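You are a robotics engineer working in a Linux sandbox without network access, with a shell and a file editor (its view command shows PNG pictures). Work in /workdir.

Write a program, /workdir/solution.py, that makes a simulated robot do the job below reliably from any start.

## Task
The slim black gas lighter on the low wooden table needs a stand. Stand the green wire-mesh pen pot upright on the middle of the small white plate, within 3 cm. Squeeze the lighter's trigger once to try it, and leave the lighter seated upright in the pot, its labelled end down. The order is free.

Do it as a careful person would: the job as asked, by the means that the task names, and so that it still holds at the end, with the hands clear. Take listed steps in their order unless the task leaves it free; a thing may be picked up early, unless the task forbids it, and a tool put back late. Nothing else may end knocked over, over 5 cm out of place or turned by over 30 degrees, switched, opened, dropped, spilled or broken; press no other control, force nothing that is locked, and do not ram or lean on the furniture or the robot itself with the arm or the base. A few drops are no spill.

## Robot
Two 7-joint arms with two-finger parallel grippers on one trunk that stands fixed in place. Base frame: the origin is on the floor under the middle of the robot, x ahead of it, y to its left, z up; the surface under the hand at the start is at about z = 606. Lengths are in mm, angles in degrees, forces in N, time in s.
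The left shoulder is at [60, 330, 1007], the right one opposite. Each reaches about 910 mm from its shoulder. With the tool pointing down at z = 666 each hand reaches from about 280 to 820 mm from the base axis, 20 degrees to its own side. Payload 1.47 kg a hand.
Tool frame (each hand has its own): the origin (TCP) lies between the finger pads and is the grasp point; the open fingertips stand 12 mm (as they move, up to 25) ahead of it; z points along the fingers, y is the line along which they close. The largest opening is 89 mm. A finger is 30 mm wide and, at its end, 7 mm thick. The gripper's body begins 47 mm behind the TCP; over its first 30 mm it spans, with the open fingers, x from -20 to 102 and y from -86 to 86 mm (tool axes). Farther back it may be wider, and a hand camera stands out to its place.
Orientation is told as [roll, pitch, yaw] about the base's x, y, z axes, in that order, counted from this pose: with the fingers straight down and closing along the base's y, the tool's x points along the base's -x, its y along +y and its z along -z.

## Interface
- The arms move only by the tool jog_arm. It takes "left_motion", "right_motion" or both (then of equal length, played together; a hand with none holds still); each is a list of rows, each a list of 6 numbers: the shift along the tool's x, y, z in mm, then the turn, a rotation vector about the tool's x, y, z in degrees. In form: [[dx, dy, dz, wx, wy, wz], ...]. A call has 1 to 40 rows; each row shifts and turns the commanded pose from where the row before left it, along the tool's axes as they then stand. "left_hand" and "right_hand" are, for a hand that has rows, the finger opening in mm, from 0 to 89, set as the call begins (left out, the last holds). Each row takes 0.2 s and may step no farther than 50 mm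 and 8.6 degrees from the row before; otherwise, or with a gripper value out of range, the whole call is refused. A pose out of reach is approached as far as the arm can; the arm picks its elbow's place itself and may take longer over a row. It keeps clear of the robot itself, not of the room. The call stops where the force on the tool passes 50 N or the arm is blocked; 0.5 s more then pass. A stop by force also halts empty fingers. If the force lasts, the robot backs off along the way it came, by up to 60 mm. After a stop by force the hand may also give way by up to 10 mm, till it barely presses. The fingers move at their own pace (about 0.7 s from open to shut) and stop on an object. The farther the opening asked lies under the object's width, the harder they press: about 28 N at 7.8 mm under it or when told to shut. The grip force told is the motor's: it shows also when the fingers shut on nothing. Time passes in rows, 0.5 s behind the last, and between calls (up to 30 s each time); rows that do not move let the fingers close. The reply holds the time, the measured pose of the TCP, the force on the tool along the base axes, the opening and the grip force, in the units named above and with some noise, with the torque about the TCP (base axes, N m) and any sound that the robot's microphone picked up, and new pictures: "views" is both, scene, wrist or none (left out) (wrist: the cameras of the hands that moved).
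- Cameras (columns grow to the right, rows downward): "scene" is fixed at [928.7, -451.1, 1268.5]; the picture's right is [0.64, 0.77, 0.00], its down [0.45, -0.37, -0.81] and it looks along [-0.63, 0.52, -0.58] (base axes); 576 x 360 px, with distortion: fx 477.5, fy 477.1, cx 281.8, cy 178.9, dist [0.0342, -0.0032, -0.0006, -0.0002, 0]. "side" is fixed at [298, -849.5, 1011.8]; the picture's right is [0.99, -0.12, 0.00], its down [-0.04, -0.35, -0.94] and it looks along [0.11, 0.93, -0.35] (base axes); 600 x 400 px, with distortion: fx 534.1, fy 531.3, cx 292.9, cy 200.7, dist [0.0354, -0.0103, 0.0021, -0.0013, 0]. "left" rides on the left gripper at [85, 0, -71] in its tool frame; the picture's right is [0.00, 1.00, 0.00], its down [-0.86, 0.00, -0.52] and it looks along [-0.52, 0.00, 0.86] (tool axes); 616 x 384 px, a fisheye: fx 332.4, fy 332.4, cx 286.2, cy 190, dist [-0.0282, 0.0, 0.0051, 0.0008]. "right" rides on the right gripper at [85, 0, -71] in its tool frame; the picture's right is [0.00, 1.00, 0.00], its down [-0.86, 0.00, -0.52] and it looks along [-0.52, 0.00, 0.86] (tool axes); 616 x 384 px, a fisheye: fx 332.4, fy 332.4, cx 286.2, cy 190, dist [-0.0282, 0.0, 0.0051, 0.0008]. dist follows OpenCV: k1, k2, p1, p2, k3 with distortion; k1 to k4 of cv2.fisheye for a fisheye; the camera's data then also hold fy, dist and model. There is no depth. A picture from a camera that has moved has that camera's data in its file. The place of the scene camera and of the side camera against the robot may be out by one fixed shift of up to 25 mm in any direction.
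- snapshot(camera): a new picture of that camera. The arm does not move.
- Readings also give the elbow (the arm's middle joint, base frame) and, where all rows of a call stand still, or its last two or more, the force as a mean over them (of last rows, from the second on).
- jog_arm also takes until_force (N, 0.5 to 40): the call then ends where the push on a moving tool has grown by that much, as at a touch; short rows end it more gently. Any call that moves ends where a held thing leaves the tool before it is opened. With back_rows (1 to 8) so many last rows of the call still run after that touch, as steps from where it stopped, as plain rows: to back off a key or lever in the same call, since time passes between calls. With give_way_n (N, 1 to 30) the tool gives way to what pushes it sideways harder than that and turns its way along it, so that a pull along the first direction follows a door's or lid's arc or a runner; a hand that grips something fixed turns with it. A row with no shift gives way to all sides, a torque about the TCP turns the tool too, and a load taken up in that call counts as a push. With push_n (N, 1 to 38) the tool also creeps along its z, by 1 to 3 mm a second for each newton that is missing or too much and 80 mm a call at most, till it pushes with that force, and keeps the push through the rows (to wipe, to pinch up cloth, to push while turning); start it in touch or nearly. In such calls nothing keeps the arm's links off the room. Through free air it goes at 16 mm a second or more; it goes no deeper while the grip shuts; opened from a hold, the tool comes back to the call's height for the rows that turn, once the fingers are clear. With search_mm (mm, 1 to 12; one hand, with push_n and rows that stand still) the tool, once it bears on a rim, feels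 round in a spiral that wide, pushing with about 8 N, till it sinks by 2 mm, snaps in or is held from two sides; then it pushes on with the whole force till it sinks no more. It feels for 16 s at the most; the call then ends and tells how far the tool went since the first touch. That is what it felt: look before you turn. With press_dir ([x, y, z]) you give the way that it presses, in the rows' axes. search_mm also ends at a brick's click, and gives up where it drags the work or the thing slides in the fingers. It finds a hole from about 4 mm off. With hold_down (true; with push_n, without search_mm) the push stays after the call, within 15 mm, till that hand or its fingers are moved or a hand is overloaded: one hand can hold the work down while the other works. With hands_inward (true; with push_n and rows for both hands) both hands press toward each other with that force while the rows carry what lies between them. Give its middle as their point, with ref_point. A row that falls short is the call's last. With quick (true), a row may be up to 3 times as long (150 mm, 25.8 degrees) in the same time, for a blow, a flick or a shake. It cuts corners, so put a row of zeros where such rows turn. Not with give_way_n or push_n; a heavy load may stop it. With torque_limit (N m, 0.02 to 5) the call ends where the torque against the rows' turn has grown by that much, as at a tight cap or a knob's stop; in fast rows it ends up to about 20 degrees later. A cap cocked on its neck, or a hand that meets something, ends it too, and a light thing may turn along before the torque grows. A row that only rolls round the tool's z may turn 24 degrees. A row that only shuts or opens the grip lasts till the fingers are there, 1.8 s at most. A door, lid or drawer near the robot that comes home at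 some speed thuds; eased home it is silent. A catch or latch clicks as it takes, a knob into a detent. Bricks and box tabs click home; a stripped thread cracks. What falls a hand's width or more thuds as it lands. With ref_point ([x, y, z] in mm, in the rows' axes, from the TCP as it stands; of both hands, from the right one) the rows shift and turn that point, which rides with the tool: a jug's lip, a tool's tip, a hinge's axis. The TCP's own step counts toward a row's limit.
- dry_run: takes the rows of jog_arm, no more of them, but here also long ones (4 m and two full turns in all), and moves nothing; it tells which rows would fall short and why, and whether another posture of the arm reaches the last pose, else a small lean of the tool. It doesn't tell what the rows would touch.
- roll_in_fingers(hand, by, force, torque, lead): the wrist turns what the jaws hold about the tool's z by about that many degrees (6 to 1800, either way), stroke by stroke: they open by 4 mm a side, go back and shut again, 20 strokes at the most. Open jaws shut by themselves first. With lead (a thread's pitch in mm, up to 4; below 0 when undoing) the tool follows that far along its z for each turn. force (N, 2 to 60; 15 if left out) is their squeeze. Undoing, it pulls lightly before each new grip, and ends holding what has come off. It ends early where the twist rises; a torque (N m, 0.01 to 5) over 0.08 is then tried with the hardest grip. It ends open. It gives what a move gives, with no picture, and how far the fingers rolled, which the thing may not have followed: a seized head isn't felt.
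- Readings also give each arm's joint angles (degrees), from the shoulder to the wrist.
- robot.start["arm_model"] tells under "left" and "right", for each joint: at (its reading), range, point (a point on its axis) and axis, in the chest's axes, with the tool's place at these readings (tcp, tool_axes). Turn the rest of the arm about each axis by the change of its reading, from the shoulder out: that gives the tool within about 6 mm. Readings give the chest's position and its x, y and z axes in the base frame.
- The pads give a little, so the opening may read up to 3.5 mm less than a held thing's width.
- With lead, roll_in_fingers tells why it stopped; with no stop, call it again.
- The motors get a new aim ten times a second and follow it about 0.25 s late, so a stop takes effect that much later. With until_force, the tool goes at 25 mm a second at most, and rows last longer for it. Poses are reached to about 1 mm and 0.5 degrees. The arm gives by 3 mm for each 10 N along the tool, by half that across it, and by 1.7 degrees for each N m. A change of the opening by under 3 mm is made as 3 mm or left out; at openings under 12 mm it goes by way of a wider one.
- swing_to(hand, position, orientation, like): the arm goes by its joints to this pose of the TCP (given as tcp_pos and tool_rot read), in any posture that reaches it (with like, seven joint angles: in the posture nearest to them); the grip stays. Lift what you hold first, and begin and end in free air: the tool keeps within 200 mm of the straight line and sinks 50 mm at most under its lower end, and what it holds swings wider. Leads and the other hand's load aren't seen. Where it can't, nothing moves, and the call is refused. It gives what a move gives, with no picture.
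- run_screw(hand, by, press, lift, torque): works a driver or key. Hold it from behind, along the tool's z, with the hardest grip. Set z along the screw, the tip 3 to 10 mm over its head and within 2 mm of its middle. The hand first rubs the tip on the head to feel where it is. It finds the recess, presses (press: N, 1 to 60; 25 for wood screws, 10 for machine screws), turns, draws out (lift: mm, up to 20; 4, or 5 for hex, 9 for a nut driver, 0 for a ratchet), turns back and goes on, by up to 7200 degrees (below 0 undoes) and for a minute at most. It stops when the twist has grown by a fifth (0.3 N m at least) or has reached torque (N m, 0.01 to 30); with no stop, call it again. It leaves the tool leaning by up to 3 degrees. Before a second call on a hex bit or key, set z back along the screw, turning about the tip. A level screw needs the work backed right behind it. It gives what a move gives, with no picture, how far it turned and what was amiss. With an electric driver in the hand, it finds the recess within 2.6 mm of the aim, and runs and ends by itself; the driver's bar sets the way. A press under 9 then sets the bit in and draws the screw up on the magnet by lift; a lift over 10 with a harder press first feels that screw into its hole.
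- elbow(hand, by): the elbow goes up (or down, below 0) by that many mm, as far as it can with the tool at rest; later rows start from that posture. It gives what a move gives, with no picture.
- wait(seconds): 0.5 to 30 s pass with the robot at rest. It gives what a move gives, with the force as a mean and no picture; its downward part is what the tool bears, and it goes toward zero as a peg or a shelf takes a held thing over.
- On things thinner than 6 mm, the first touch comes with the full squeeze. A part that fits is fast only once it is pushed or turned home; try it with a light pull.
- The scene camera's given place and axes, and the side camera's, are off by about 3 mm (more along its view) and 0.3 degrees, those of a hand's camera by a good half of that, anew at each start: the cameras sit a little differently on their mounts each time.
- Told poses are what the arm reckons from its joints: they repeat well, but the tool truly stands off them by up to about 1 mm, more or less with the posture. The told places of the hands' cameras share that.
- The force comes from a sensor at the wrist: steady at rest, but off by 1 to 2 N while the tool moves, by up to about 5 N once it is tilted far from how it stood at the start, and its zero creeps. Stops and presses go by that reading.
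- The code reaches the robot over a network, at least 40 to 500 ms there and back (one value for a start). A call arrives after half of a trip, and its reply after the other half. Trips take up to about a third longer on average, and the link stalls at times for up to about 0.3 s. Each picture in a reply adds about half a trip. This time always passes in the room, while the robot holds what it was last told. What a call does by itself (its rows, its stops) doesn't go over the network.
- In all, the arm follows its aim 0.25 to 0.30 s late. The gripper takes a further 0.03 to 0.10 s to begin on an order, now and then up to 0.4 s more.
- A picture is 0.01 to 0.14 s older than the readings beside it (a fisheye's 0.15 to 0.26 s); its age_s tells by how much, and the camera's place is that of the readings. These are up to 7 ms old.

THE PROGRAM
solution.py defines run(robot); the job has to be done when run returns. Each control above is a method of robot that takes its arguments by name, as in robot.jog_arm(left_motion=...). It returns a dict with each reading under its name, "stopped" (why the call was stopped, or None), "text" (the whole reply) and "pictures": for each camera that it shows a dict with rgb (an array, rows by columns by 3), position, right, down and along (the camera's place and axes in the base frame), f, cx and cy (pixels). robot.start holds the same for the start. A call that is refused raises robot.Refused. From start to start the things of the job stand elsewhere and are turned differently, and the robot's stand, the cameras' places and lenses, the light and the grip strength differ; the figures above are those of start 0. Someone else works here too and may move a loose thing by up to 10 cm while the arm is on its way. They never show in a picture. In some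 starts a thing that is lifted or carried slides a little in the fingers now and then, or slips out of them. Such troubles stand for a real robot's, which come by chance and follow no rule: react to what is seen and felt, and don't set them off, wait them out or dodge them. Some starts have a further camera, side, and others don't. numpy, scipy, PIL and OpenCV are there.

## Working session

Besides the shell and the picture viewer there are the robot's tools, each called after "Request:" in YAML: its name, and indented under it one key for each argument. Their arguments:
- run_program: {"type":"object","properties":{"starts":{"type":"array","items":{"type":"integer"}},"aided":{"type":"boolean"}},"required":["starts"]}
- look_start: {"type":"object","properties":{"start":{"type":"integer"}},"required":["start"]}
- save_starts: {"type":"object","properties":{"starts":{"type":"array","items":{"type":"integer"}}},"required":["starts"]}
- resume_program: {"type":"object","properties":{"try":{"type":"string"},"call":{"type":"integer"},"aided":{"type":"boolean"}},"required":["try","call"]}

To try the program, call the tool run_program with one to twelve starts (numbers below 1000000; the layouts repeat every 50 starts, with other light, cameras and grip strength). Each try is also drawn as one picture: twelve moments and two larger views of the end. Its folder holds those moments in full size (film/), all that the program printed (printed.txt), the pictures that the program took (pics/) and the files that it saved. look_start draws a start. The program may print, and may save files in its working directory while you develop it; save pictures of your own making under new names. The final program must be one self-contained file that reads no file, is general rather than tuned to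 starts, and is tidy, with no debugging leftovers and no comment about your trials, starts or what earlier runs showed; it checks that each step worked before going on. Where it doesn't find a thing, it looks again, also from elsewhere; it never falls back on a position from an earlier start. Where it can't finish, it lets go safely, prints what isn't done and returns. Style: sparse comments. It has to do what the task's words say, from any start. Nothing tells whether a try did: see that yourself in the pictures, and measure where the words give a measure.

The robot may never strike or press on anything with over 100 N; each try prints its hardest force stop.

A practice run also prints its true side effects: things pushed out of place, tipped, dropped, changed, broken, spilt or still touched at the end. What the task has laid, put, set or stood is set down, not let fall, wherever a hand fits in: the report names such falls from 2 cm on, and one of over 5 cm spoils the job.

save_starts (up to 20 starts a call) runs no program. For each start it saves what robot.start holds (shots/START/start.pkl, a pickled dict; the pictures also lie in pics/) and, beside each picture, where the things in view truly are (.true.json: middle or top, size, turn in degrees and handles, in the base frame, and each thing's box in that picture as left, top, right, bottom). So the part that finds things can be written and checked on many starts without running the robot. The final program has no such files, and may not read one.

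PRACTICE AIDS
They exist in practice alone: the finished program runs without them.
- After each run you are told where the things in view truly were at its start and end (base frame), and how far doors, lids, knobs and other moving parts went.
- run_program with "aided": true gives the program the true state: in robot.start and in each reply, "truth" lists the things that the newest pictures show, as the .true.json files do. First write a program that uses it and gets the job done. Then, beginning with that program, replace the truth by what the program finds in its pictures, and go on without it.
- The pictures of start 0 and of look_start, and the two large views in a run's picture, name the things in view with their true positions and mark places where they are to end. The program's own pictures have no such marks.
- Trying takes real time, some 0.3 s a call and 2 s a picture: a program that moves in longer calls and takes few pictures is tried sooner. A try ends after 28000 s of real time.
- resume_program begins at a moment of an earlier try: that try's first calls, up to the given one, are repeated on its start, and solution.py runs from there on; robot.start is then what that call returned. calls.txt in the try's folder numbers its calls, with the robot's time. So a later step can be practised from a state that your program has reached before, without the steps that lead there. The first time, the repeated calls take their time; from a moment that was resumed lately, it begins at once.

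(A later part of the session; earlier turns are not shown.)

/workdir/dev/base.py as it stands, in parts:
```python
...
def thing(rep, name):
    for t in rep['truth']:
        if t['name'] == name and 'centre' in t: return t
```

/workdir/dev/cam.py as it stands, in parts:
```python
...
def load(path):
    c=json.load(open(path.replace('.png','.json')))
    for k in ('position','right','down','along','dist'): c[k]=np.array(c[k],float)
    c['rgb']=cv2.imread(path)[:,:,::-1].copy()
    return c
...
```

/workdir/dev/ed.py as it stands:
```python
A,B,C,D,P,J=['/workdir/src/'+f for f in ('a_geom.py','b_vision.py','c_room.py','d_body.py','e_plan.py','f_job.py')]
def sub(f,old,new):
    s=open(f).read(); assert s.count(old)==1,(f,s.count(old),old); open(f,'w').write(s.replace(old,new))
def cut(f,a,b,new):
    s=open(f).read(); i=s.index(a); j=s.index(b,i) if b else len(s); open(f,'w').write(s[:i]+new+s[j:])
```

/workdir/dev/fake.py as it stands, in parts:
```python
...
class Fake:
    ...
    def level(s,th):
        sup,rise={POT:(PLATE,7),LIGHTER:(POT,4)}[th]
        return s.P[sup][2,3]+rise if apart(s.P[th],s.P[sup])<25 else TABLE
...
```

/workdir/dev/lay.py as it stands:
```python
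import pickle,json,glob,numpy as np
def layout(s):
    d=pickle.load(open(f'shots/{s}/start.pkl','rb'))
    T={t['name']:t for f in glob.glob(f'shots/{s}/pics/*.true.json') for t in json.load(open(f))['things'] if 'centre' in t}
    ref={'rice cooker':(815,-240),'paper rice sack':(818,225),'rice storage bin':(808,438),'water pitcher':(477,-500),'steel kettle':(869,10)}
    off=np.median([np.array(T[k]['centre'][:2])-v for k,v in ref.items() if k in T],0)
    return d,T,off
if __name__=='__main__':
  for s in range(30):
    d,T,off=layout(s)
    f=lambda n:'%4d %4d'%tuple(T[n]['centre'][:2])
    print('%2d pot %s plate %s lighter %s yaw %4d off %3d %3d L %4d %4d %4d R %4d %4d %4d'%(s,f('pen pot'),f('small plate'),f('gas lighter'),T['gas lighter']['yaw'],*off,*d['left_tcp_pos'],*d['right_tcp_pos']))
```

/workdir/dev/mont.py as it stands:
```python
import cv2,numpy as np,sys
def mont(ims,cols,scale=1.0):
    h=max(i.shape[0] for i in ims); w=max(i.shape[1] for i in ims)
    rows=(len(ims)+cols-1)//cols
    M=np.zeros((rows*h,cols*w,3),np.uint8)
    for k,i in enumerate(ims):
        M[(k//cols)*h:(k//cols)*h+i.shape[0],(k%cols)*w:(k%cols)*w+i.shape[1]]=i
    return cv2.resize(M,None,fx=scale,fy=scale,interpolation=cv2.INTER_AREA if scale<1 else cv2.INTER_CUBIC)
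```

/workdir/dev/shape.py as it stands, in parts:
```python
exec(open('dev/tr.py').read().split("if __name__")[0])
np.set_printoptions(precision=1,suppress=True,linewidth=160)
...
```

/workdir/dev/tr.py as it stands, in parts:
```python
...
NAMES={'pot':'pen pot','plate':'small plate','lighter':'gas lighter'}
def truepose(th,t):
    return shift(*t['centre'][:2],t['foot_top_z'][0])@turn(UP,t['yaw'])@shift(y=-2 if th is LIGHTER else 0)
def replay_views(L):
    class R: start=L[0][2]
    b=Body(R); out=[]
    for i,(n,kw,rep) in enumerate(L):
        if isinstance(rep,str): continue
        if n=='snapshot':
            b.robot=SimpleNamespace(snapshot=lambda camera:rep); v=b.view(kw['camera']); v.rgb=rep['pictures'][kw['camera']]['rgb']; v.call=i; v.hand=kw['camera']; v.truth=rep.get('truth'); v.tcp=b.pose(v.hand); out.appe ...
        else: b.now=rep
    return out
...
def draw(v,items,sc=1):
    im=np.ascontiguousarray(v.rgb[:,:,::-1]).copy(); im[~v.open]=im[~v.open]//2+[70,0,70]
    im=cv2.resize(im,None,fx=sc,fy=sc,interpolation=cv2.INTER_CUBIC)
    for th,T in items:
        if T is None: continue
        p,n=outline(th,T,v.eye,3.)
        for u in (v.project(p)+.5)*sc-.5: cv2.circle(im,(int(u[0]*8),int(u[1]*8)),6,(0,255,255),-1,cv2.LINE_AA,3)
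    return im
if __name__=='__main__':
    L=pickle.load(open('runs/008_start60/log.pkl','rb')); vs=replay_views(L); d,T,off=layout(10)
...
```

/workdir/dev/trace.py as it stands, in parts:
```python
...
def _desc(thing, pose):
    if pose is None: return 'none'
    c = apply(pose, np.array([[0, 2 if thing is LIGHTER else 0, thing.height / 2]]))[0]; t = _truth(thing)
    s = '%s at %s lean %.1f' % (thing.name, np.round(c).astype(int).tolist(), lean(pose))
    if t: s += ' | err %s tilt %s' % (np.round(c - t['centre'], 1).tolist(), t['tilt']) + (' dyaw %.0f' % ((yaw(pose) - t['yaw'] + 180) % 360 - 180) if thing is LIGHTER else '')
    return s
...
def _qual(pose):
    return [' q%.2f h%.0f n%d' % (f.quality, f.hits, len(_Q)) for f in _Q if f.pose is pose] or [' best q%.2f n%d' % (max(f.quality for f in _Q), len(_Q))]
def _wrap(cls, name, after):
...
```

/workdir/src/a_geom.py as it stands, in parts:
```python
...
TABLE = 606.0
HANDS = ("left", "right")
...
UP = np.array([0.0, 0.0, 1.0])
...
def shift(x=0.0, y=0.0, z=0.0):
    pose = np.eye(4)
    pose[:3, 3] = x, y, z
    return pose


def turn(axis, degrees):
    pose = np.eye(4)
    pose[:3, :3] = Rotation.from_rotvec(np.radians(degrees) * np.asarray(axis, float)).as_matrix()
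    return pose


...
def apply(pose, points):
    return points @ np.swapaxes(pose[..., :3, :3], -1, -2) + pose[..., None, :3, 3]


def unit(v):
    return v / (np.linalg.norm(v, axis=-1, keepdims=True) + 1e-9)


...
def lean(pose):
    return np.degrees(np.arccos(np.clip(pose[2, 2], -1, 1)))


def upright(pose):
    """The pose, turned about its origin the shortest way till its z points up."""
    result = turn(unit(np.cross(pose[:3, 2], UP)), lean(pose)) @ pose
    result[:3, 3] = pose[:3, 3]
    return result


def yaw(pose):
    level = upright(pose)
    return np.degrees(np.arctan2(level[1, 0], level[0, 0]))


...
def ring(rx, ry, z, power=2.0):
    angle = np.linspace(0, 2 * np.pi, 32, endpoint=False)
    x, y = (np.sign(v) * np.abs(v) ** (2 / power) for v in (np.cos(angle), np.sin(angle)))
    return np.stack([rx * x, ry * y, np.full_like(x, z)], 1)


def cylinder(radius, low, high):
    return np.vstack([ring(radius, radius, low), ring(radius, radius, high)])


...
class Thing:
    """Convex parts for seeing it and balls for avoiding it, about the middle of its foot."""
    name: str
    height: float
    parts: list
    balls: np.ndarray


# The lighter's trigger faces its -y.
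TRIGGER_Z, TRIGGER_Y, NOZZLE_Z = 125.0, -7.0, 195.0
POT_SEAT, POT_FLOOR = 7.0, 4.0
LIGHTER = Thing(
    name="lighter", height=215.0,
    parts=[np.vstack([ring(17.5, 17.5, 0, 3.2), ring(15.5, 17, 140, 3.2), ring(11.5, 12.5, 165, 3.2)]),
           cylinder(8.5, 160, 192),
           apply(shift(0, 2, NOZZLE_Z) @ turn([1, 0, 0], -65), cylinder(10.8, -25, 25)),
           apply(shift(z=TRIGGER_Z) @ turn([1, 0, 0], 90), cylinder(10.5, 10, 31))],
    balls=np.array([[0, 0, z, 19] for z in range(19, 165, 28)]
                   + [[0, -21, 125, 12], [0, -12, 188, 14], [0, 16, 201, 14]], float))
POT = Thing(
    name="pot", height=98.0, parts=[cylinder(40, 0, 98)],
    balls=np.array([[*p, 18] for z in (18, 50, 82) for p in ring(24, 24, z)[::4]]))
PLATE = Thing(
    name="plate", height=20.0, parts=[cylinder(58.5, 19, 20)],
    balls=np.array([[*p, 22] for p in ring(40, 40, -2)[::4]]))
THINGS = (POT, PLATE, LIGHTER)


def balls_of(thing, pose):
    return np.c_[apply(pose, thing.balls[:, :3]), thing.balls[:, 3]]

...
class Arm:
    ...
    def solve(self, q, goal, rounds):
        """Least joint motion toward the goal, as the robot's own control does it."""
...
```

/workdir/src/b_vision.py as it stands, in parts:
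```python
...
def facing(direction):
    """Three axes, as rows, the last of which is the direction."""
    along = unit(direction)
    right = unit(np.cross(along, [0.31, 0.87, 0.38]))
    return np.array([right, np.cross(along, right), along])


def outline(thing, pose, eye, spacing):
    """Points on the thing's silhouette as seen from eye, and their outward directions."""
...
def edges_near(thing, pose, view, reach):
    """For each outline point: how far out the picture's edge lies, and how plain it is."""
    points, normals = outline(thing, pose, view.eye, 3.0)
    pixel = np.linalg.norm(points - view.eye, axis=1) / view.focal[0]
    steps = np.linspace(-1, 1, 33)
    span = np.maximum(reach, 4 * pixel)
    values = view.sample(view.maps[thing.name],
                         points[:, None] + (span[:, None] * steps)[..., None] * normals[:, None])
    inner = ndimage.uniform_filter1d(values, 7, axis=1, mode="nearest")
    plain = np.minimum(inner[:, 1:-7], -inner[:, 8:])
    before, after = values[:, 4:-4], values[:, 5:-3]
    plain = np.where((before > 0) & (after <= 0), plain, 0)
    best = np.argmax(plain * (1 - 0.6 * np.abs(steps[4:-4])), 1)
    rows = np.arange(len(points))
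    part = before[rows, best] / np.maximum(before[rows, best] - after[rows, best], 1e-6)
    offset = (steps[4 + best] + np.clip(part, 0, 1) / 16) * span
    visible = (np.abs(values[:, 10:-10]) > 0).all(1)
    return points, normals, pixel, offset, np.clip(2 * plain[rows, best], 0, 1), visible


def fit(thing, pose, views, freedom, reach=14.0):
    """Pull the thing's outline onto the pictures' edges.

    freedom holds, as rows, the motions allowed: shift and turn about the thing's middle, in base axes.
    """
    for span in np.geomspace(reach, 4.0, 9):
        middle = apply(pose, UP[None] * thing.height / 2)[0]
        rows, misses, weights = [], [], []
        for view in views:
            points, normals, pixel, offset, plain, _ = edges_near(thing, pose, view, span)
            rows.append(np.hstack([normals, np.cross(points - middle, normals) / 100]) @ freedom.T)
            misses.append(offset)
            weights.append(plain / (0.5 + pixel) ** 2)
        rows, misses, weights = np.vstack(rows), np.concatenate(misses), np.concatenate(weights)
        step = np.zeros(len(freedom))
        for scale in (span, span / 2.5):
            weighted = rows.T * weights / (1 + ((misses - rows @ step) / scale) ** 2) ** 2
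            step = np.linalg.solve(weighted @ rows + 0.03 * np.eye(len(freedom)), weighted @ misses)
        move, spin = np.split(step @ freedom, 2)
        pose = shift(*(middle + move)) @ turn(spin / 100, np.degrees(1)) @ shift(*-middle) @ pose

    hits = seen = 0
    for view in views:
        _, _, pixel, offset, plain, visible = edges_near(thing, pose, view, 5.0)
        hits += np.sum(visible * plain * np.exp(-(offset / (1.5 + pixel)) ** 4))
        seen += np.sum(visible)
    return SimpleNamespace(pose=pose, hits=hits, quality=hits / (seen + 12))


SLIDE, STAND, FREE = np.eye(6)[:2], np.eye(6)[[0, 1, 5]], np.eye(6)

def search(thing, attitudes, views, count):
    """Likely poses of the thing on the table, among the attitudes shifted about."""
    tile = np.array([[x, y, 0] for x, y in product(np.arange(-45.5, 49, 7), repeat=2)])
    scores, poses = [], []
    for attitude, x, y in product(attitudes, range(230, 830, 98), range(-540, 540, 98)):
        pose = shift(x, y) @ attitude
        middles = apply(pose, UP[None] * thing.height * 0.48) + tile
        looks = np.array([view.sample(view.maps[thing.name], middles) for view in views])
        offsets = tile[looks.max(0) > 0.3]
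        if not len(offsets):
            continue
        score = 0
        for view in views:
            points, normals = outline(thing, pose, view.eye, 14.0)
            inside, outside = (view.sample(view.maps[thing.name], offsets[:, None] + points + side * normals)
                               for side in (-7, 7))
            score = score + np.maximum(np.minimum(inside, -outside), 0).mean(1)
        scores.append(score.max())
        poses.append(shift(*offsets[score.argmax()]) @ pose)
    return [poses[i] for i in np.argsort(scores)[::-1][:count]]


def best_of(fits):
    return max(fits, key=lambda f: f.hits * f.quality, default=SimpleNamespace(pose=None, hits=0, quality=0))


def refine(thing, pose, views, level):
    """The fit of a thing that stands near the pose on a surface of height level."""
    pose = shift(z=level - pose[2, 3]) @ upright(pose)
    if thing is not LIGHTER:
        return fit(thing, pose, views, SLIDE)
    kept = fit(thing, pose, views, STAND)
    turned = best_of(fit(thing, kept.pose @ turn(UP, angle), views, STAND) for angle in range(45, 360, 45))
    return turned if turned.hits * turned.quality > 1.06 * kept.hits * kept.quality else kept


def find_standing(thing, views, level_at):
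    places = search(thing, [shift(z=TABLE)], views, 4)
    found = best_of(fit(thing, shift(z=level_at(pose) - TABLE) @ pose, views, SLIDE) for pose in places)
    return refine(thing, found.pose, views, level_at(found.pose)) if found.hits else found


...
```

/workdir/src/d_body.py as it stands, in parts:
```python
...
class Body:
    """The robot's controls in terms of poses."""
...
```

```bash
cd /workdir && sed 's/ J \[[^]]*\]//; s/  */ /g; s/locate True//' runs/009_start52/log.txt | cut -c1-135; nproc; free -g
```

```text
 #3 t3 jog_a l [390, 190, 960] w 88.7 F [0.0, 0.0, 0.1]
 #4 t6 jog_a r [390, -190, 960] w 88.7 F [0.3, 0.6, 0.2]
  plate at [514, 13, 616] lean 0.0 | err [-5.6, -0.6, 0.0] tilt 0 q0.64 h118 n5 (0.1s)
  pot at [492, -236, 655] lean 0.0 | err [-1.8, -1.1, 0.0] tilt 0 q0.72 h159 n5 (0.1s)
  lighter at [577, 240, 714] lean 0.0 | err [-3.8, -1.6, -0.5] tilt 0 dyaw -1 q0.77 h213 n12 (0.4s)
 #7 t9 swing l [540, 150, 965] w 88.7 F [-0.4, 0.0, -0.2]
 #8 t11 swing r [540, -150, 965] w 88.7 F [0.0, 0.5, -0.1]
  plate at [515, 14, 616] lean 0.0 | err [-5.3, -0.5, 0.0] tilt 0 q0.51 h215 n6 (0.3s)
  pot at [492, -236, 655] lean 0.0 | err [-2.1, -0.9, 0.0] tilt 0 q0.75 h327 n1 (0.0s)
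  lighter at [578, 240, 714] lean 0.0 | err [-3.3, -1.6, -0.5] tilt 0 dyaw 0 q0.75 h370 n8 (0.4s)
 #11 t20 swing l [400, 320, 964] w 88.7 F [-0.3, 0.0, 0.0]
 #12 t26 swing r [400, -320, 965] w 88.7 F [0.1, 0.2, 0.2]
  plate at [515, 13, 616] lean 0.0 | err [-4.8, -0.9, 0.0] tilt 0 q0.52 h334 n6 (0.5s)
  pot at [492, -236, 655] lean 0.0 | err [-1.5, -1.4, 0.0] tilt 0 q0.79 h426 n1 (0.0s)
  lighter at [578, 241, 714] lean 0.0 | err [-2.6, -0.6, -0.5] tilt 0 dyaw -0 q0.66 h412 n8 (0.7s)
 #15 t30 swing l [400, 340, 965] w 88.7 F [0.0, 0.1, -0.1]
 #16 t32 swing r [330, -340, 965] w 88.7 F [0.1, 0.4, 0.3]
 plan_pick pot->plate right cost 1.3 tilt 0 (1.7s)
 #17 t35 swing r [459, -216, 920] w 88.7 F [-0.2, 0.0, 0.3]
 #18 t37 jog_a r [459, -217, 921] w 36.4 F [0.0, 0.3, 0.2]
 #19 t40 jog_a r [459, -218, 753] w 36.4 F [0.0, 0.3, 0.2]
  pot at [494, -236, 655] lean 0.0 | err [-0.5, -0.7, 0.0] tilt 0 q0.84 h110 n1 (0.0s)
 #22 t44 jog_a r [459, -217, 695] w 36.4 F [0.0, 0.2, 0.3]
 #23 t46 jog_a r [458, -217, 695] w 6.8 F [-0.3, 0.3, 0.4]
 #24 t50 jog_a r [482, 33, 726] w 6.8 F [-0.1, 0.4, -0.9]
 see_load True pot at [514, 15, 685] lean 2.1 | err [1.5, 0.6, -1.0] tilt 1 best q0.64 n1 slid [4.9 5.7] (0.0s)
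  plate at [517, 12, 616] lean 0.0 | err [-2.6, -2.2, 0.0] tilt 0 q0.62 h95 n1 (0.0s)
 #27 t53 jog_a r [484, 29, 728] w 6.8 F [-0.1, 0.3, -0.8]
 see_load True pot at [517, 10, 688] lean 2.0 | err [0.6, 0.4, -0.9] tilt 2 best q0.66 n1 slid [5. 6.6] (0.0s)
  plate at [517, 12, 616] lean 0.0 | err [-2.6, -2.2, 0.0] tilt 0 q0.61 h92 n1 (0.0s)
 #30 t56 jog_a r [486, 31, 727] w 6.8 F [-0.1, 0.2, -0.8]
 see_load True pot at [519, 13, 686] lean 2.4 | err [1.8, 0.5, -0.7] tilt 1 best q0.65 n1 slid [6. 6.6] (0.0s)
  plate at [518, 12, 616] lean 0.0 | err [-2.4, -2.4, 0.0] tilt 0 q0.61 h94 n1 (0.0s)
 #33 t58 jog_a r [483, 29, 727] w 6.8 F [0.0, 0.3, -0.8]
 see_load True pot at [518, 11, 687] lean 0.5 | err [1.5, -0.0, -1.0] tilt 3 best q0.65 n1 slid [5.4 6.6] (0.0s)
  plate at [517, 11, 616] lean 0.0 | err [-2.8, -2.5, 0.0] tilt 0 q0.61 h93 n1 (0.0s)
 #36 t61 jog_a r [483, 30, 711] w 6.8 F [0.1, 0.3, -0.8]
 #37 t64 jog_a r [483, 30, 705] w 6.8 F [0.5, 0.2, 0.3] stopped in row 7 (right hand): the force on the tool changed by as much as was 
 #38 t66 jog_a r [484, 30, 705] w 36.0 F [-0.3, 0.1, 0.4]
 #39 t68 jog_a r [481, 29, 765] w 36.0 F [-0.2, 0.3, 0.4]
 #40 t70 jog_a r [481, 29, 920] w 36.0 F [-0.1, 0.1, 0.2]
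 #41 t72 jog_a r [481, 29, 920] w 88.7 F [-0.1, 0.2, 0.1]
 #42 t74 swing r [330, -340, 965] w 88.7 F [0.0, 0.7, 0.4]
  plate at [514, 17, 616] lean 0.0 | err [-5.2, 3.4, 0.0] tilt 0 q0.60 h81 n1 (0.0s)
  pot at [518, 14, 662] lean 0.0 | err [-1.4, 0.1, -2.0] tilt 3 q0.68 h140 n1 (0.0s)
  lighter at [577, 242, 714] lean 0.0 | err [-3.5, 0.5, -0.5] tilt 0 dyaw 2 q0.68 h177 n8 (0.2s)
 plan_pick lighter->pot left cost 3.4 tilt 15 (1.4s)
 #45 t84 swing l [565, 233, 920] w 88.7 F [0.0, 0.1, -0.5]
 #46 t85 jog_a l [565, 234, 920] w 52.0 F [0.0, 0.1, -0.5]
 #47 t87 jog_a l [565, 233, 861] w 52.0 F [-0.1, 0.3, -0.2]
  lighter at [578, 240, 714] lean 0.0 | err [-3.0, -2.5, -0.5] tilt 0 dyaw -0 q0.75 h175 n8 (0.2s)
 #50 t90 jog_a l [564, 231, 861] w 52.0 F [0.2, 0.4, -0.3]
  lighter at [577, 239, 714] lean 0.0 | err [-3.8, -2.7, -0.5] tilt 0 dyaw -1 q0.76 h174 n8 (0.2s)
 #53 t95 jog_a l [578, 239, 803] w 52.0 F [0.1, 0.6, -0.2]
 #54 t97 jog_a l [578, 239, 803] w 21.8 F [0.2, 0.5, -0.3]
 #55 t102 jog_a l [520, 15, 935] w 21.8 F [0.3, 0.4, -1.8]
 see_load True lighter at [520, 16, 843] lean 3.6 | err [-1.5, -1.8, -2.5] tilt 1 dyaw -2 best q0.84 n1 slid [6.7 3.7] (0.0s)
  pot at [519, 11, 662] lean 0.0 | err [0.4, -2.9, -2.0] tilt 3 q0.52 h80 n15 (0.4s)
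 #58 t105 jog_a l [515, 10, 937] w 21.8 F [-0.1, 0.3, -1.8]
 see_load True lighter at [521, 12, 845] lean 1.4 | err [-2.2, -1.5, -3.0] tilt 3 dyaw -1 best q0.79 n1 slid [4.9 2.5] (0.0s)
  pot at [520, 11, 662] lean 0.0 | err [0.5, -2.8, -2.0] tilt 3 q0.54 h81 n15 (0.4s)
 #61 t108 jog_a l [518, 11, 936] w 21.8 F [0.2, 0.5, -1.5]
 see_load True lighter at [522, 12, 844] lean 0.1 | err [-2.0, -2.0, -2.6] tilt 2 dyaw -2 best q0.80 n1 slid [5.3 2.8] (0.0s)
  pot at [520, 11, 662] lean 0.0 | err [0.7, -2.8, -2.0] tilt 3 q0.54 h80 n15 (0.4s)
 #64 t115 jog_a l [516, 11, 826] w 21.8 F [0.2, 0.5, -1.7]
 #65 t118 jog_a l [517, 11, 816] w 21.8 F [0.3, 0.6, 0.2] stopped in row 10 (left hand): the force on the tool changed by as much as wa
 #66 t120 jog_a l [517, 11, 816] w 52.0 F [0.3, 0.6, -0.2]
 #67 t122 jog_a l [502, 3, 874] w 52.0 F [0.2, 0.3, -0.4]
 #68 t124 jog_a l [502, 3, 920] w 52.0 F [0.2, 0.4, -0.3]
 #69 t126 jog_a l [502, 3, 920] w 88.7 F [0.2, 0.4, -0.2]
 #70 t132 swing l [400, 340, 966] w 88.7 F [0.2, 0.1, -0.1]
  plate at [513, 17, 616] lean 0.0 | err [-6.0, 3.0, 0.0] tilt 0 q0.63 h87 n1 (0.0s)
  pot at [517, 14, 662] lean 0.0 | err [-1.9, -0.4, -1.0] tilt 3 q0.53 h111 n15 (0.4s)
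  lighter at [528, 6, 724] lean 0.0 | err [-0.5, -3.9, -1.5] tilt 3 dyaw -5 q0.50 h82 n81 (7.3s)
 #73 t144 swing l [494, 53, 920] w 88.7 F [1.4, 1.3, 0.8]
 #74 t145 jog_a l [494, 54, 920] w 74.8 F [1.3, 1.4, 0.9]
 #75 t148 jog_a l [494, 54, 777] w 74.8 F [1.0, 1.6, 0.9]
  lighter at [533, 0, 724] lean 0.0 | err [5.2, -9.7, -1.5] tilt 3 dyaw 2 q0.56 h84 n8 (0.3s)
 #78 t151 jog_a l [495, 44, 777] w 74.8 F [1.4, 1.6, 0.5]
  lighter at [535, 0, 724] lean 0.0 | err [6.7, -9.9, -1.5] tilt 3 dyaw 6 q0.59 h87 n8 (0.3s)
 #81 t153 jog_a l [492, 40, 776] w 74.8 F [1.0, 1.3, 0.6]
  lighter at [536, 0, 724] lean 0.0 | err [7.9, -10.1, -1.5] tilt 3 dyaw 5 q0.57 h87 n8 (0.3s)
 #84 t158 jog_a l [526, 0, 748] w 74.8 F [1.3, 1.6, 0.6]
 #85 t160 jog_a l [526, 0, 748] w 45.6 F [1.2, 1.5, 1.2] heard: click
 #86 t162 jog_a l [526, 0, 748] w 75.1 F [1.3, 1.6, 0.6]
 #87 t164 jog_a l [495, 42, 776] w 75.1 F [1.4, 1.4, 0.9]
 #88 t166 jog_a l [495, 42, 921] w 75.1 F [1.2, 1.5, 0.7]
 #89 t168 jog_a l [495, 42, 920] w 88.7 F [1.2, 1.6, 0.7]
 #90 t172 swing l [400, 340, 965] w 88.7 F [-0.1, -0.2, -0.2]
  plate at [514, 17, 616] lean 0.0 | err [-5.5, 2.9, 0.0] tilt 0 q0.62 h88 n1 (0.0s)
  pot at [518, 13, 662] lean 0.0 | err [-1.4, -1.0, -1.0] tilt 3 q0.56 h115 n1 (0.0s)
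  lighter at [530, 7, 724] lean 0.0 | err [-0.1, -4.0, -1.5] tilt 3 dyaw -8 q0.52 h84 n81 (7.5s)
The job is done.
cpu 28 s, 93 calls
2
               total        used        free      shared  buff/cache   available
Mem:               3           0           3           0           0           3
Swap:              0           0           0
```

```bash
cd /workdir && cat > dev/t2.py <<'EOF'
exec(open('dev/tr.py').read().split("if __name__")[0])
L=pickle.load(open('runs/009_start52/log.pkl','rb')); vs=replay_views(L)
print([(v.call,v.hand[0]) for v in vs])
for v in vs:
    if v.call==48: print(v.truth)
ims=[]
for c in (48,56,76,77,25,26):
    v=[v for v in vs if v.call==c][0]
    T={t['name']:t for t in v.truth if 'centre' in t}
    ims.append(draw(v,[(th,truepose(th,T[NAMES[th.name]])) for th in THINGS if NAMES[th.name] in T],1))
cv2.imwrite('v/a.png',mont(ims,2,1.0))
EOF
python dev/t2.py | cut -c1-1800
```

```text
[(1, 'l'), (2, 'r'), (5, 'l'), (6, 'r'), (9, 'l'), (10, 'r'), (13, 'l'), (14, 'r'), (20, 'l'), (21, 'r'), (25, 'l'), (26, 'r'), (28, 'l'), (29, 'r'), (31, 'l'), (32, 'r'), (34, 'l'), (35, 'r'), (43, 'l'), (44, 'r'), (48, 'l'), (49, 'r'), (51, 'l'), (52, 'r'), (56, 'l'), (57, 'r'), (59, 'l'), (60, 'r'), (62, 'l'), (63, 'r'), (71, 'l'), (72, 'r'), (76, 'l'), (77, 'r'), (79, 'l'), (80, 'r'), (82, 'l'), (83, 'r'), (91, 'l'), (92, 'r')]
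[{'name': 'pen pot', 'centre': [519.0, 14.0, 664.0], 'size': [80.0, 80.0, 98.0], 'yaw': 71.0, 'tilt': 3, 'foot_top_z': [611.0, 716.0]}, {'name': 'small plate', 'centre': [519.0, 14.0, 616.0], 'size': [120.0, 114.0, 20.0], 'yaw': -67.0, 'tilt': 0, 'foot_top_z': [606.0, 626.0]}, {'name': 'gas lighter', 'centre': [581.0, 242.0, 714.0], 'size': [36.0, 54.0, 215.0], 'yaw': -57.0, 'tilt': 0, 'foot_top_z': [606.0, 821.0]}, {'name': 'gas lighter trigger', 'centre': [559.0, 228.0, 731.0], 'handles': [[554.0, 225.0, 731.0]], 'moves': 'slides', 'axis': [0.84, 0.54, 0.0], 'now': -0.0, 'shut_open': [0.0, 2.0]}, {'name': 'pen pot', 'top': [517.0, 17.0, 619.0], 'size': [55.0, 55.0], 'yaw': 71.0}, {'name': 'water pitcher lid', 'centre': [450.0, -500.0, 832.0], 'handles': [[410.0, -500.0, 858.0]], 'moves': 'turns', 'axis': [0.0, 1.0, 0.0], 'pivot': [510.0, -500.0, 828.0], 'now': -0.0, 'shut_open': [0.0, 100.0]}, {'name': 'paper rice sack', 'centre': [818.0, 225.0, 815.0], 'size': [156.0, 135.0, 419.0], 'yaw': -12.0, 'tilt': 0, 'foot_top_z': [606.0, 1025.0]}, {'name': 'brown rice bag', 'centre': [715.0, 438.0, 719.0], 'size': [180.0, 150.0, 220.0], 'yaw': 0.0, 'tilt': 0, 'foot_top_z': [609.0, 829.0]}, {'name': 'water pitcher', 'centre': [477.0, -500.0, 719.0], 'size': [162.0, 108.0, 226.0], 'yaw': 0.0, 'tilt': 0, 'foot_top_z': [606.0, 832.0], 'handles': [[547.0, -500.0, 776.0]]}, {'name': 'rice storage bin', 'centre': [808.0, 438.0, 798.0], 'size': [400.0, 175.0, 385.0], 'yaw': 0.0, 'tilt': 0, 'foot_top_z': [606.0, 991.0]}, {'name': 'large measuring beaker', 'centre': [672.0, 440.0, 1108.0], 'size': [148.0, 141.0, 200.0], 'yaw': 0.0, 'tilt': 180, 'foot_top_z': [1008.0, 1208.0]}, {'name': 'rice bin lid', 'centre': [808.0, 438.0, 999.0], 'size': [416.0, 190.0, 17.0], 'yaw': 0.0, 'tilt': 0,
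```

View /workdir/v/a.png

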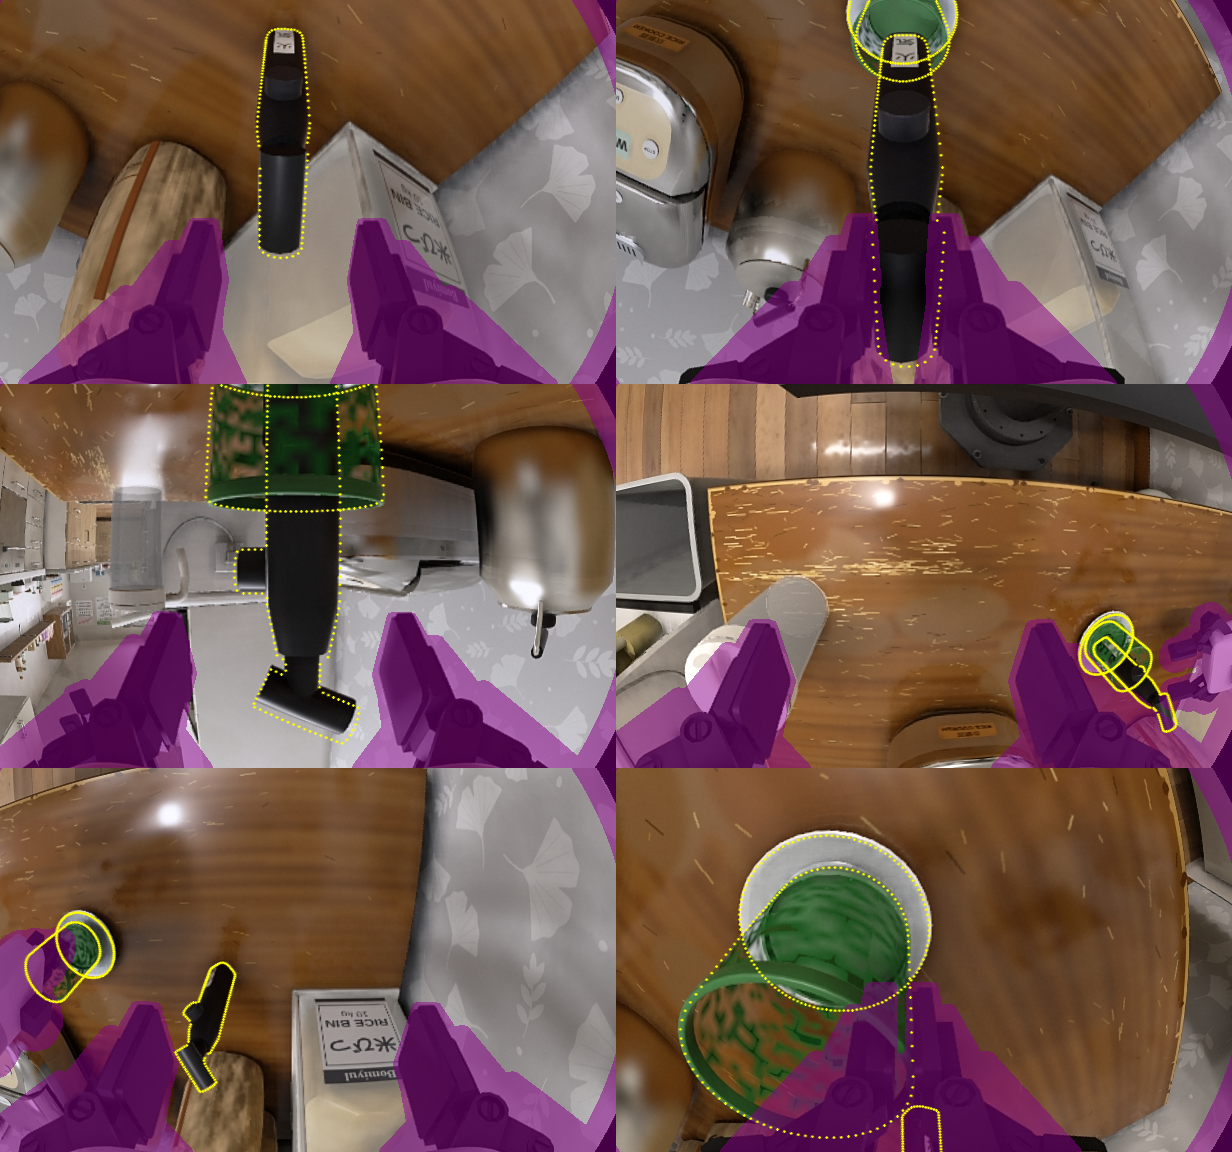

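```bash
cd /workdir && cat > dev/shape2.py <<'EOF'
exec(open('dev/tr.py').read().split("if __name__")[0])
from scipy.optimize import least_squares
np.set_printoptions(precision=2,suppress=True,linewidth=160)
def dataset():
    data=[]
    for s in range(30):
        d,T,off=layout(s)
        for v in replay_views([('start',{},d)]+[('snapshot',{'camera':h},d) for h in HANDS]): data.append((v,{th:truepose(th,T[NAMES[th.name]]) for th in THINGS}))
    for f in glob.glob('runs/*/log.pkl'):
        for v in replay_views(pickle.load(open(f,'rb')))[2:]:
            if v.truth:
                T={t['name']:t for t in v.truth if 'centre' in t}
                data.append((v,{th:truepose(th,T[NAMES[th.name]]) for th in THINGS if NAMES[th.name] in T and T[NAMES[th.name]]['tilt']==0}))
    for v,_ in data: v.rgb=None
    return data
def lighter(a0,b0,a1,b1,z1,a2,b2,z2,rn,ny,nz,na,nr,nl,tr,tl,tz,pw):
    return [np.vstack([ring(a0,b0,0,pw),ring(a1,b1,z1,pw),ring(a2,b2,z2,pw)]),cylinder(rn,160,192),
           apply(shift(0,ny,nz)@turn([1,0,0],-na),cylinder(nr,-nl,nl)),apply(shift(z=tz)@turn([1,0,0],90),cylinder(tr,10,tl))]
M={PLATE:(lambda r,lo,hi:[cylinder(r,lo,hi)],[58.5,19,20.],[3,4,.5]),
   POT:(lambda r0,r1,lo,hi:[np.vstack([ring(r0,r0,lo),ring(r1,r1,hi)])],[40,40,0,98.],[2,2,.5,.5]),
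   LIGHTER:(lighter,[17.5,17.5,15.5,17,140,11.5,12.5,165,8.5,2,195,65,10.8,25,10.5,31,125,3.2],[2,2,2,2,10,2,2,3,2,2,2,5,2,2,2,2,2,.7])}
data=dataset()
for th,(make,x0,sg) in M.items():
    x0=np.array(x0); x=x0.copy(); obs=[]
    for v,P in data:
        if th not in P: continue
        p,n,px,o,pl,vis=edges_near(th,P[th],v,7.); k=vis&(pl>.6)
        if k.sum()<25: continue
        sup=np.array([((apply(P[th],q)@n.T).max(0)-(p*n).sum(1)) for q in th.parts]); part=np.abs(sup).argmin(0)
        q=p+o[:,None]*n; ray=unit(q-v.eye); n=unit(n-ray*(n*ray).sum(1)[:,None]); R=P[th][:3,:3]
        obs.append((((q-P[th][:3,3])@R)[k],(n@R)[k],px[k],part[k],(n@facing(P[th][:3,3]-v.eye)[:2].T)[k]))
    def res(z,full=False):
        parts=make(*z[:-1]); out=[]; sh=[]
        for q,n,px,part,J in obs:
            sup=np.array([(n@c.T).max(1) for c in parts])[part,np.arange(len(n))]
            r=((q*n).sum(1)-sup-z[-1]*px); w=1/(.3+px)/np.sqrt(len(r)/20); A=J*w[:,None]; d=np.linalg.solve(A.T@A+np.eye(2)/4,A.T@(r*w))
            out.append((r-J@d)*w); out.append(d/2); sh.append(d)
        if full: return np.array(sh),np.concatenate([o*np.sqrt(len(o)/20) for o in out[::2]])
        return np.concatenate(out+[(z[:-1]-x0)/sg])
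    z0=np.r_[x0,0]; s=least_squares(res,z0,loss='soft_l1',f_scale=.5,diff_step=None,x_scale=np.r_[sg,.3])
    print(th.name,len(obs),s.x); 
    for z in (z0,s.x): sh,r=res(z,True); print('  shift rms',sh.std(0),sh.mean(0),'resid',np.median(np.abs(r))*1.48)
EOF
python dev/shape2.py
```

```text
plate 69 [60.16 16.32 16.75  0.73]
  shift rms [1.98 1.86] [-0.66  0.88] resid 1.6150119998027026
  shift rms [1.37 1.52] [-0.32  0.65] resid 0.27657012360684335
pot 39 [40.98 41.6   0.51 97.85 -1.71]
  shift rms [1.48 1.41] [0.28 1.18] resid 0.764211207854388
  shift rms [1.23 1.2 ] [-0.25  0.75] resid 0.47156239018295687
lighter 74 [ 16.35  15.64  14.82  16.04 131.38   9.7   11.47 165.86   7.77   2.46 195.95  64.57   9.53  23.71   9.44  28.41 125.81   2.97   0.31]
  shift rms [1.58 1.44] [-0.79  0.59] resid 0.8887305383421454
  shift rms [1.62 1.43] [-0.94  0.91] resid 0.4151117559640036
```

```bash
cd /workdir && cat > /tmp/e.py <<'EOF'
exec(open('dev/ed.py').read())
cut(A,'''    """Convex parts for seeing it''','THINGS = (POT','''    """Convex parts for seeing it and balls for avoiding it, about the middle of its foot.

    bleed is by how many pixels its colour spreads past its outline.
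    """
    name: str
    height: float
    bleed: float
    parts: list
    balls: np.ndarray


# The lighter's trigger faces its -y.
TRIGGER_Z, TRIGGER_Y, NOZZLE_Z = 125.5, -7.0, 196.0
POT_SEAT, POT_FLOOR = 7.0, 4.0
LIGHTER = Thing(
    name="lighter", height=215.0, bleed=0.3,
    parts=[np.vstack([ring(16.4, 15.6, 0, 3), ring(14.8, 16, 131, 3), ring(9.7, 11.5, 166, 3)]),
           cylinder(7.8, 160, 192),
           apply(shift(0, 2.5, NOZZLE_Z) @ turn([1, 0, 0], -65), cylinder(9.5, -23.7, 23.7)),
           apply(shift(z=TRIGGER_Z) @ turn([1, 0, 0], 90), cylinder(9.5, 10, 28.5))],
    balls=np.array([[0, 0, z, 19] for z in range(19, 165, 28)]
                   + [[0, -21, 125, 12], [0, -12, 188, 14], [0, 16, 201, 14]], float))
POT = Thing(
    name="pot", height=98.0, bleed=-1.7, parts=[cylinder(41.3, 0, 98)],
    balls=np.array([[*p, 18] for z in (18, 50, 82) for p in ring(24, 24, z)[::4]]))
PLATE = Thing(
    name="plate", height=20.0, bleed=0.7, parts=[cylinder(60.2, 16.3, 16.8)],
    balls=np.array([[*p, 22] for p in ring(40, 40, -2)[::4]]))
''')
sub(B,"np.clip(part, 0, 1) / 16) * span\n","np.clip(part, 0, 1) / 16) * span - thing.bleed * pixel\n")
cut(B,'def fit(','def search(','''# How far a guess may be off: in mm along, and in degrees about, the base axes.
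ON_TABLE = (30, 30, 0.5, 0.2, 0.2, 40)
ON_SUPPORT = (20, 20, 2, 2.5, 2.5, 40)
IN_HAND = (4, 4, 3, 1.5, 1.5, 5)
ANYHOW = (30, 30, 15, 20, 20, 40)


def fit(thing, guess, views, spread, reach=14.0, pivot=0.0):
    """Pull the thing's outline onto the pictures' edges, turning it about the height pivot on its axis.

    Each picture may also shift a little on its own, as the cameras' places are not exact.
    """
    centre = apply(guess, UP[None] * pivot)[0]
    stiffness = np.diag(np.r_[spread, [1.5] * 3 * len(views)] ** -2.0)
    state = np.zeros(len(stiffness))

    def posed():
        pose = shift(*(centre + state[:3])) @ turn(state[3:6], 1) @ shift(*-centre) @ guess
        return pose, [shift(*own) @ pose for own in state[6:].reshape(-1, 3)]

    for span in np.geomspace(reach, 4.0, 9):
        rows, misses, weights = [], [], []
        for mine, view, pose in zip(np.eye(len(views)), views, posed()[1]):
            points, normals, pixel, offset, plain, _ = edges_near(thing, pose, view, span)
            turning = np.radians(np.cross(points - centre - state[:3], normals))
            rows.append(np.hstack([normals, turning, np.kron(mine, normals)]))
            misses.append(offset)
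            weights.append(plain / (1 + 2 * pixel) ** 2)
        rows, misses, weights = np.vstack(rows), np.concatenate(misses), np.concatenate(weights)
        step = np.zeros(len(state))
        for scale in (span, span / 2.5):
            weighted = rows.T * weights / (1 + ((misses - rows @ step) / scale) ** 2) ** 2
            step = np.linalg.solve(weighted @ rows + stiffness, weighted @ misses - stiffness @ state)
        state += step

    hits = seen = 0
    for view, pose in zip(views, posed()[1]):
        _, _, pixel, offset, plain, visible = edges_near(thing, pose, view, 5.0)
        hits += np.sum(visible * plain * np.exp(-(offset / (1.2 + pixel)) ** 4))
        seen += np.sum(visible)
    return SimpleNamespace(pose=posed()[0], hits=hits, quality=hits / (seen + 12))


''')
cut(B,'def refine(','def find_standing','''def refine(thing, pose, views, level):
    """The fit of a thing that stands near the pose on a surface of height level."""
    pose = shift(z=level - pose[2, 3]) @ upright(pose)
    spread = ON_TABLE if level == TABLE else ON_SUPPORT
    kept = fit(thing, pose, views, spread)
    if thing is not LIGHTER:
        return kept
    turned = best_of(fit(thing, upright(kept.pose) @ turn(UP, angle), views, spread) for angle in range(45, 360, 45))
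    return turned if turned.hits * turned.quality > 1.06 * kept.hits * kept.quality else kept


''')
s=open(B).read().replace('views, SLIDE)','views, ON_TABLE)').replace('FREE','ANYHOW'); open(B,'w').write(s)
s=open(J).read().replace('FREE','ANYHOW'); open(J,'w').write(s)
EOF
python /tmp/e.py && cat > dev/t3.py <<'EOF'
exec(open('dev/tr.py').read().split("if __name__")[0]); exec(open('src/e_plan.py').read())
np.set_printoptions(precision=1,suppress=True,linewidth=160)
print({layout(s)[1]['small plate']['foot_top_z'][0] for s in range(30)})
L=pickle.load(open('runs/009_start52/log.pkl','rb')); vs={v.call:v for v in replay_views(L)}
def tv(P): return np.degrees(P[:2,2])
def show(tag,th,f,v):
    t=[t for t in v.truth if t['name']==NAMES[th.name] and 'centre' in t][0]; c=apply(f.pose,np.array([[0,2 if th is LIGHTER else 0,th.height/2]]))[0]
    print('  ',tag,'err',c-t['centre'],'tilt',tv(f.pose),'%.1f/%d'%(lean(f.pose),t['tilt']),'dyaw %.0f'%((yaw(f.pose)-t['yaw']+180)%360-180) if th is LIGHTER else '','q%.2f h%.0f'%(f.quality,f.hits),end='')
for th,calls,hand,g in ((POT,(25,28,31,34),1,None),(LIGHTER,(56,59,62),0,None)):
    pre={POT:vs[21],LIGHTER:vs[51]}[th]; T={t['name']:t for t in pre.truth if 'centre' in t}; P0=truepose(th,T[NAMES[th.name]])
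    class R: start=L[{POT:23,LIGHTER:54}[th]][2]
    b=Body.__new__(Body); b.now=R.start; held=np.linalg.inv(b.pose(HANDS[hand]))@P0
    for c in calls:
        V=[vs[c],vs[c+1]]; G=V[hand].tcp@held; print(c,'nominal tilt',tv(G))
        piv={POT:88,LIGHTER:196}[th]
        show('hand',th,fit(th,G,V,IN_HAND,pivot=piv),V[hand]); show('any',th,fit(th,G,V,ANYHOW,pivot=piv),V[hand]); print()
        sup={POT:PLATE,LIGHTER:POT}[th]; T={t['name']:t for t in V[hand].truth if 'centre' in t}
        show('sup',sup,refine(sup,truepose(sup,T[NAMES[sup.name]]),V,TABLE+7*(sup is POT)),V[hand]); print()
for c in (43,71,76,79,82,91):
    V=[vs[c],vs[c+1]]; T={t['name']:t for v in V for t in v.truth if 'centre' in t}; V[0].truth=list(T.values()); print(c)
    for th,lv in ((PLATE,0),(POT,7),(LIGHTER,11*(c>50))):
        if NAMES[th.name] in T: show(th.name,th,refine(th,shift(3,-3)@truepose(th,T[NAMES[th.name]]),V,TABLE+lv),V[0]); print()
EOF
python dev/t3.py
```

```text
{606.0}
25 nominal tilt [-0.1 -0.6]
   hand err [ 0.7  0.9 -1.1] tilt [0.7 0. ] 0.7/1  q0.64 h101   any err [ 1.2  1.2 -1.5] tilt [1.9 0.4] 1.9/1  q0.64 h101
   sup err [-0.6 -0.8 -0.1] tilt [-0. -0.] 0.0/0  q0.91 h145
28 nominal tilt [-2.3 -0.3]
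   hand err [ 1.1  0.9 -1.3] tilt [-1.7  0.2] 1.7/2  q0.65 h102   any err [ 1.7  1.2 -1.8] tilt [-0.4  0.6] 0.7/2  q0.64 h100
   sup err [-0.6 -0.8 -0.1] tilt [-0. -0.] 0.0/0  q0.92 h143
31 nominal tilt [-0.4 -0.7]
   hand err [ 0.7  0.8 -0.7] tilt [ 0.4 -0.1] 0.4/1  q0.64 h103   any err [ 1.6  1.2 -1.2] tilt [2.  0.5] 2.1/1  q0.64 h101
   sup err [-0.5 -0.9 -0.1] tilt [-0. -0.] 0.0/0  q0.92 h147
34 nominal tilt [-2.7 -0.9]
   hand err [ 0.9  0.4 -1.1] tilt [-1.9 -0.3] 2.0/3  q0.64 h100   any err [ 1.6  0.7 -1.5] tilt [-0.6  0.2] 0.6/3  q0.63 h99
   sup err [-0.7 -1.  -0.1] tilt [-0.  0.] 0.0/0  q0.92 h145
56 nominal tilt [0.8 0.2]
   hand err [-3.8 -2.6 -0.2] tilt [1.7 0.3] 1.7/1 dyaw -1 q0.78 h110   any err [-4.6 -4.1  0.2] tilt [1.9 0.5] 1.9/1 dyaw -7 q0.81 h112
   sup err [-2.9 -2.1 -1.2] tilt [ 2.9 -1.2] 3.1/3  q0.65 h103
59 nominal tilt [-2.9 -0.7]
   hand err [-4.2 -1.8 -1.2] tilt [-2.2 -0.8] 2.3/3 dyaw 1 q0.74 h95   any err [-6.  -2.8 -1.2] tilt [-2.7 -1.4] 3.0/3 dyaw 5 q0.73 h92
   sup err [-2.8 -2.2 -1.2] tilt [ 2.8 -0.9] 2.9/3  q0.66 h101
62 nominal tilt [-1.7 -0.1]
   hand err [-4.2 -2.4 -0.7] tilt [-1.  -0.2] 1.0/2 dyaw 1 q0.76 h95   any err [-5.5 -3.4 -0.5] tilt [-1.4 -0.6] 1.6/2 dyaw 2 q0.77 h93
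   sup err [-2.8 -2.  -1.2] tilt [ 2.9 -1. ] 3.1/3  q0.65 h102
43
   plate err [-2.  -0.7 -0.1] tilt [-0. -0.] 0.0/0  q0.90 h130
   pot err [-2.4  0.7 -1.7] tilt [ 1.4 -1.6] 2.2/3  q0.72 h153
   lighter err [-3.4  0.6 -0.6] tilt [-0.  0.] 0.0/0 dyaw -0 q0.74 h188
71
   plate err [-2.6 -1.1 -0.1] tilt [ 0. -0.] 0.0/0  q0.91 h131
   pot err [-3.4  0.2 -1.5] tilt [ 1.2 -1.5] 1.9/3  q0.59 h125
   lighter err [-3.1 -0.8 -2.8] tilt [ 1.4 -1.9] 2.4/3 dyaw -3 q0.60 h99
76
   plate err [-3.  -1.5 -0. ] tilt [-0.  0.] 0.0/0  q0.79 h49
   pot err [ 0.3  1.4 -1.9] tilt [ 0.6 -0.2] 0.7/3  q0.38 h60
   lighter err [-1.8  2.2 -3.7] tilt [ 2.4 -3.8] 4.6/3 dyaw -0 q0.74 h113
79
   plate err [-2.8 -1.7 -0. ] tilt [-0.  0.] 0.0/0  q0.79 h48
   pot err [-2.3 -0.5 -1.5] tilt [ 0.5 -1.7] 1.8/3  q0.48 h73
   lighter err [-1.7  1.4 -3.4] tilt [ 2.9 -3.6] 4.6/3 dyaw 4 q0.75 h112
82
   plate err [-2.8 -1.8 -0. ] tilt [-0.  0.] 0.0/0  q0.79 h48
   pot err [ 0.2  0.  -1.9] tilt [ 0.  -1.4] 1.4/3  q0.38 h55
   lighter err [-1.5  1.2 -3.5] tilt [ 2.6 -3.3] 4.2/3 dyaw 1 q0.74 h113
91
   plate err [-2.4 -1.2 -0.1] tilt [ 0. -0.] 0.0/0  q0.90 h130
   pot err [-3.3 -0.2 -1.3] tilt [ 1.2 -1.7] 2.0/3  q0.60 h128
   lighter err [-3.5  0.1 -3.5] tilt [ 1.9 -2.1] 2.8/3 dyaw 1 q0.61 h101
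```

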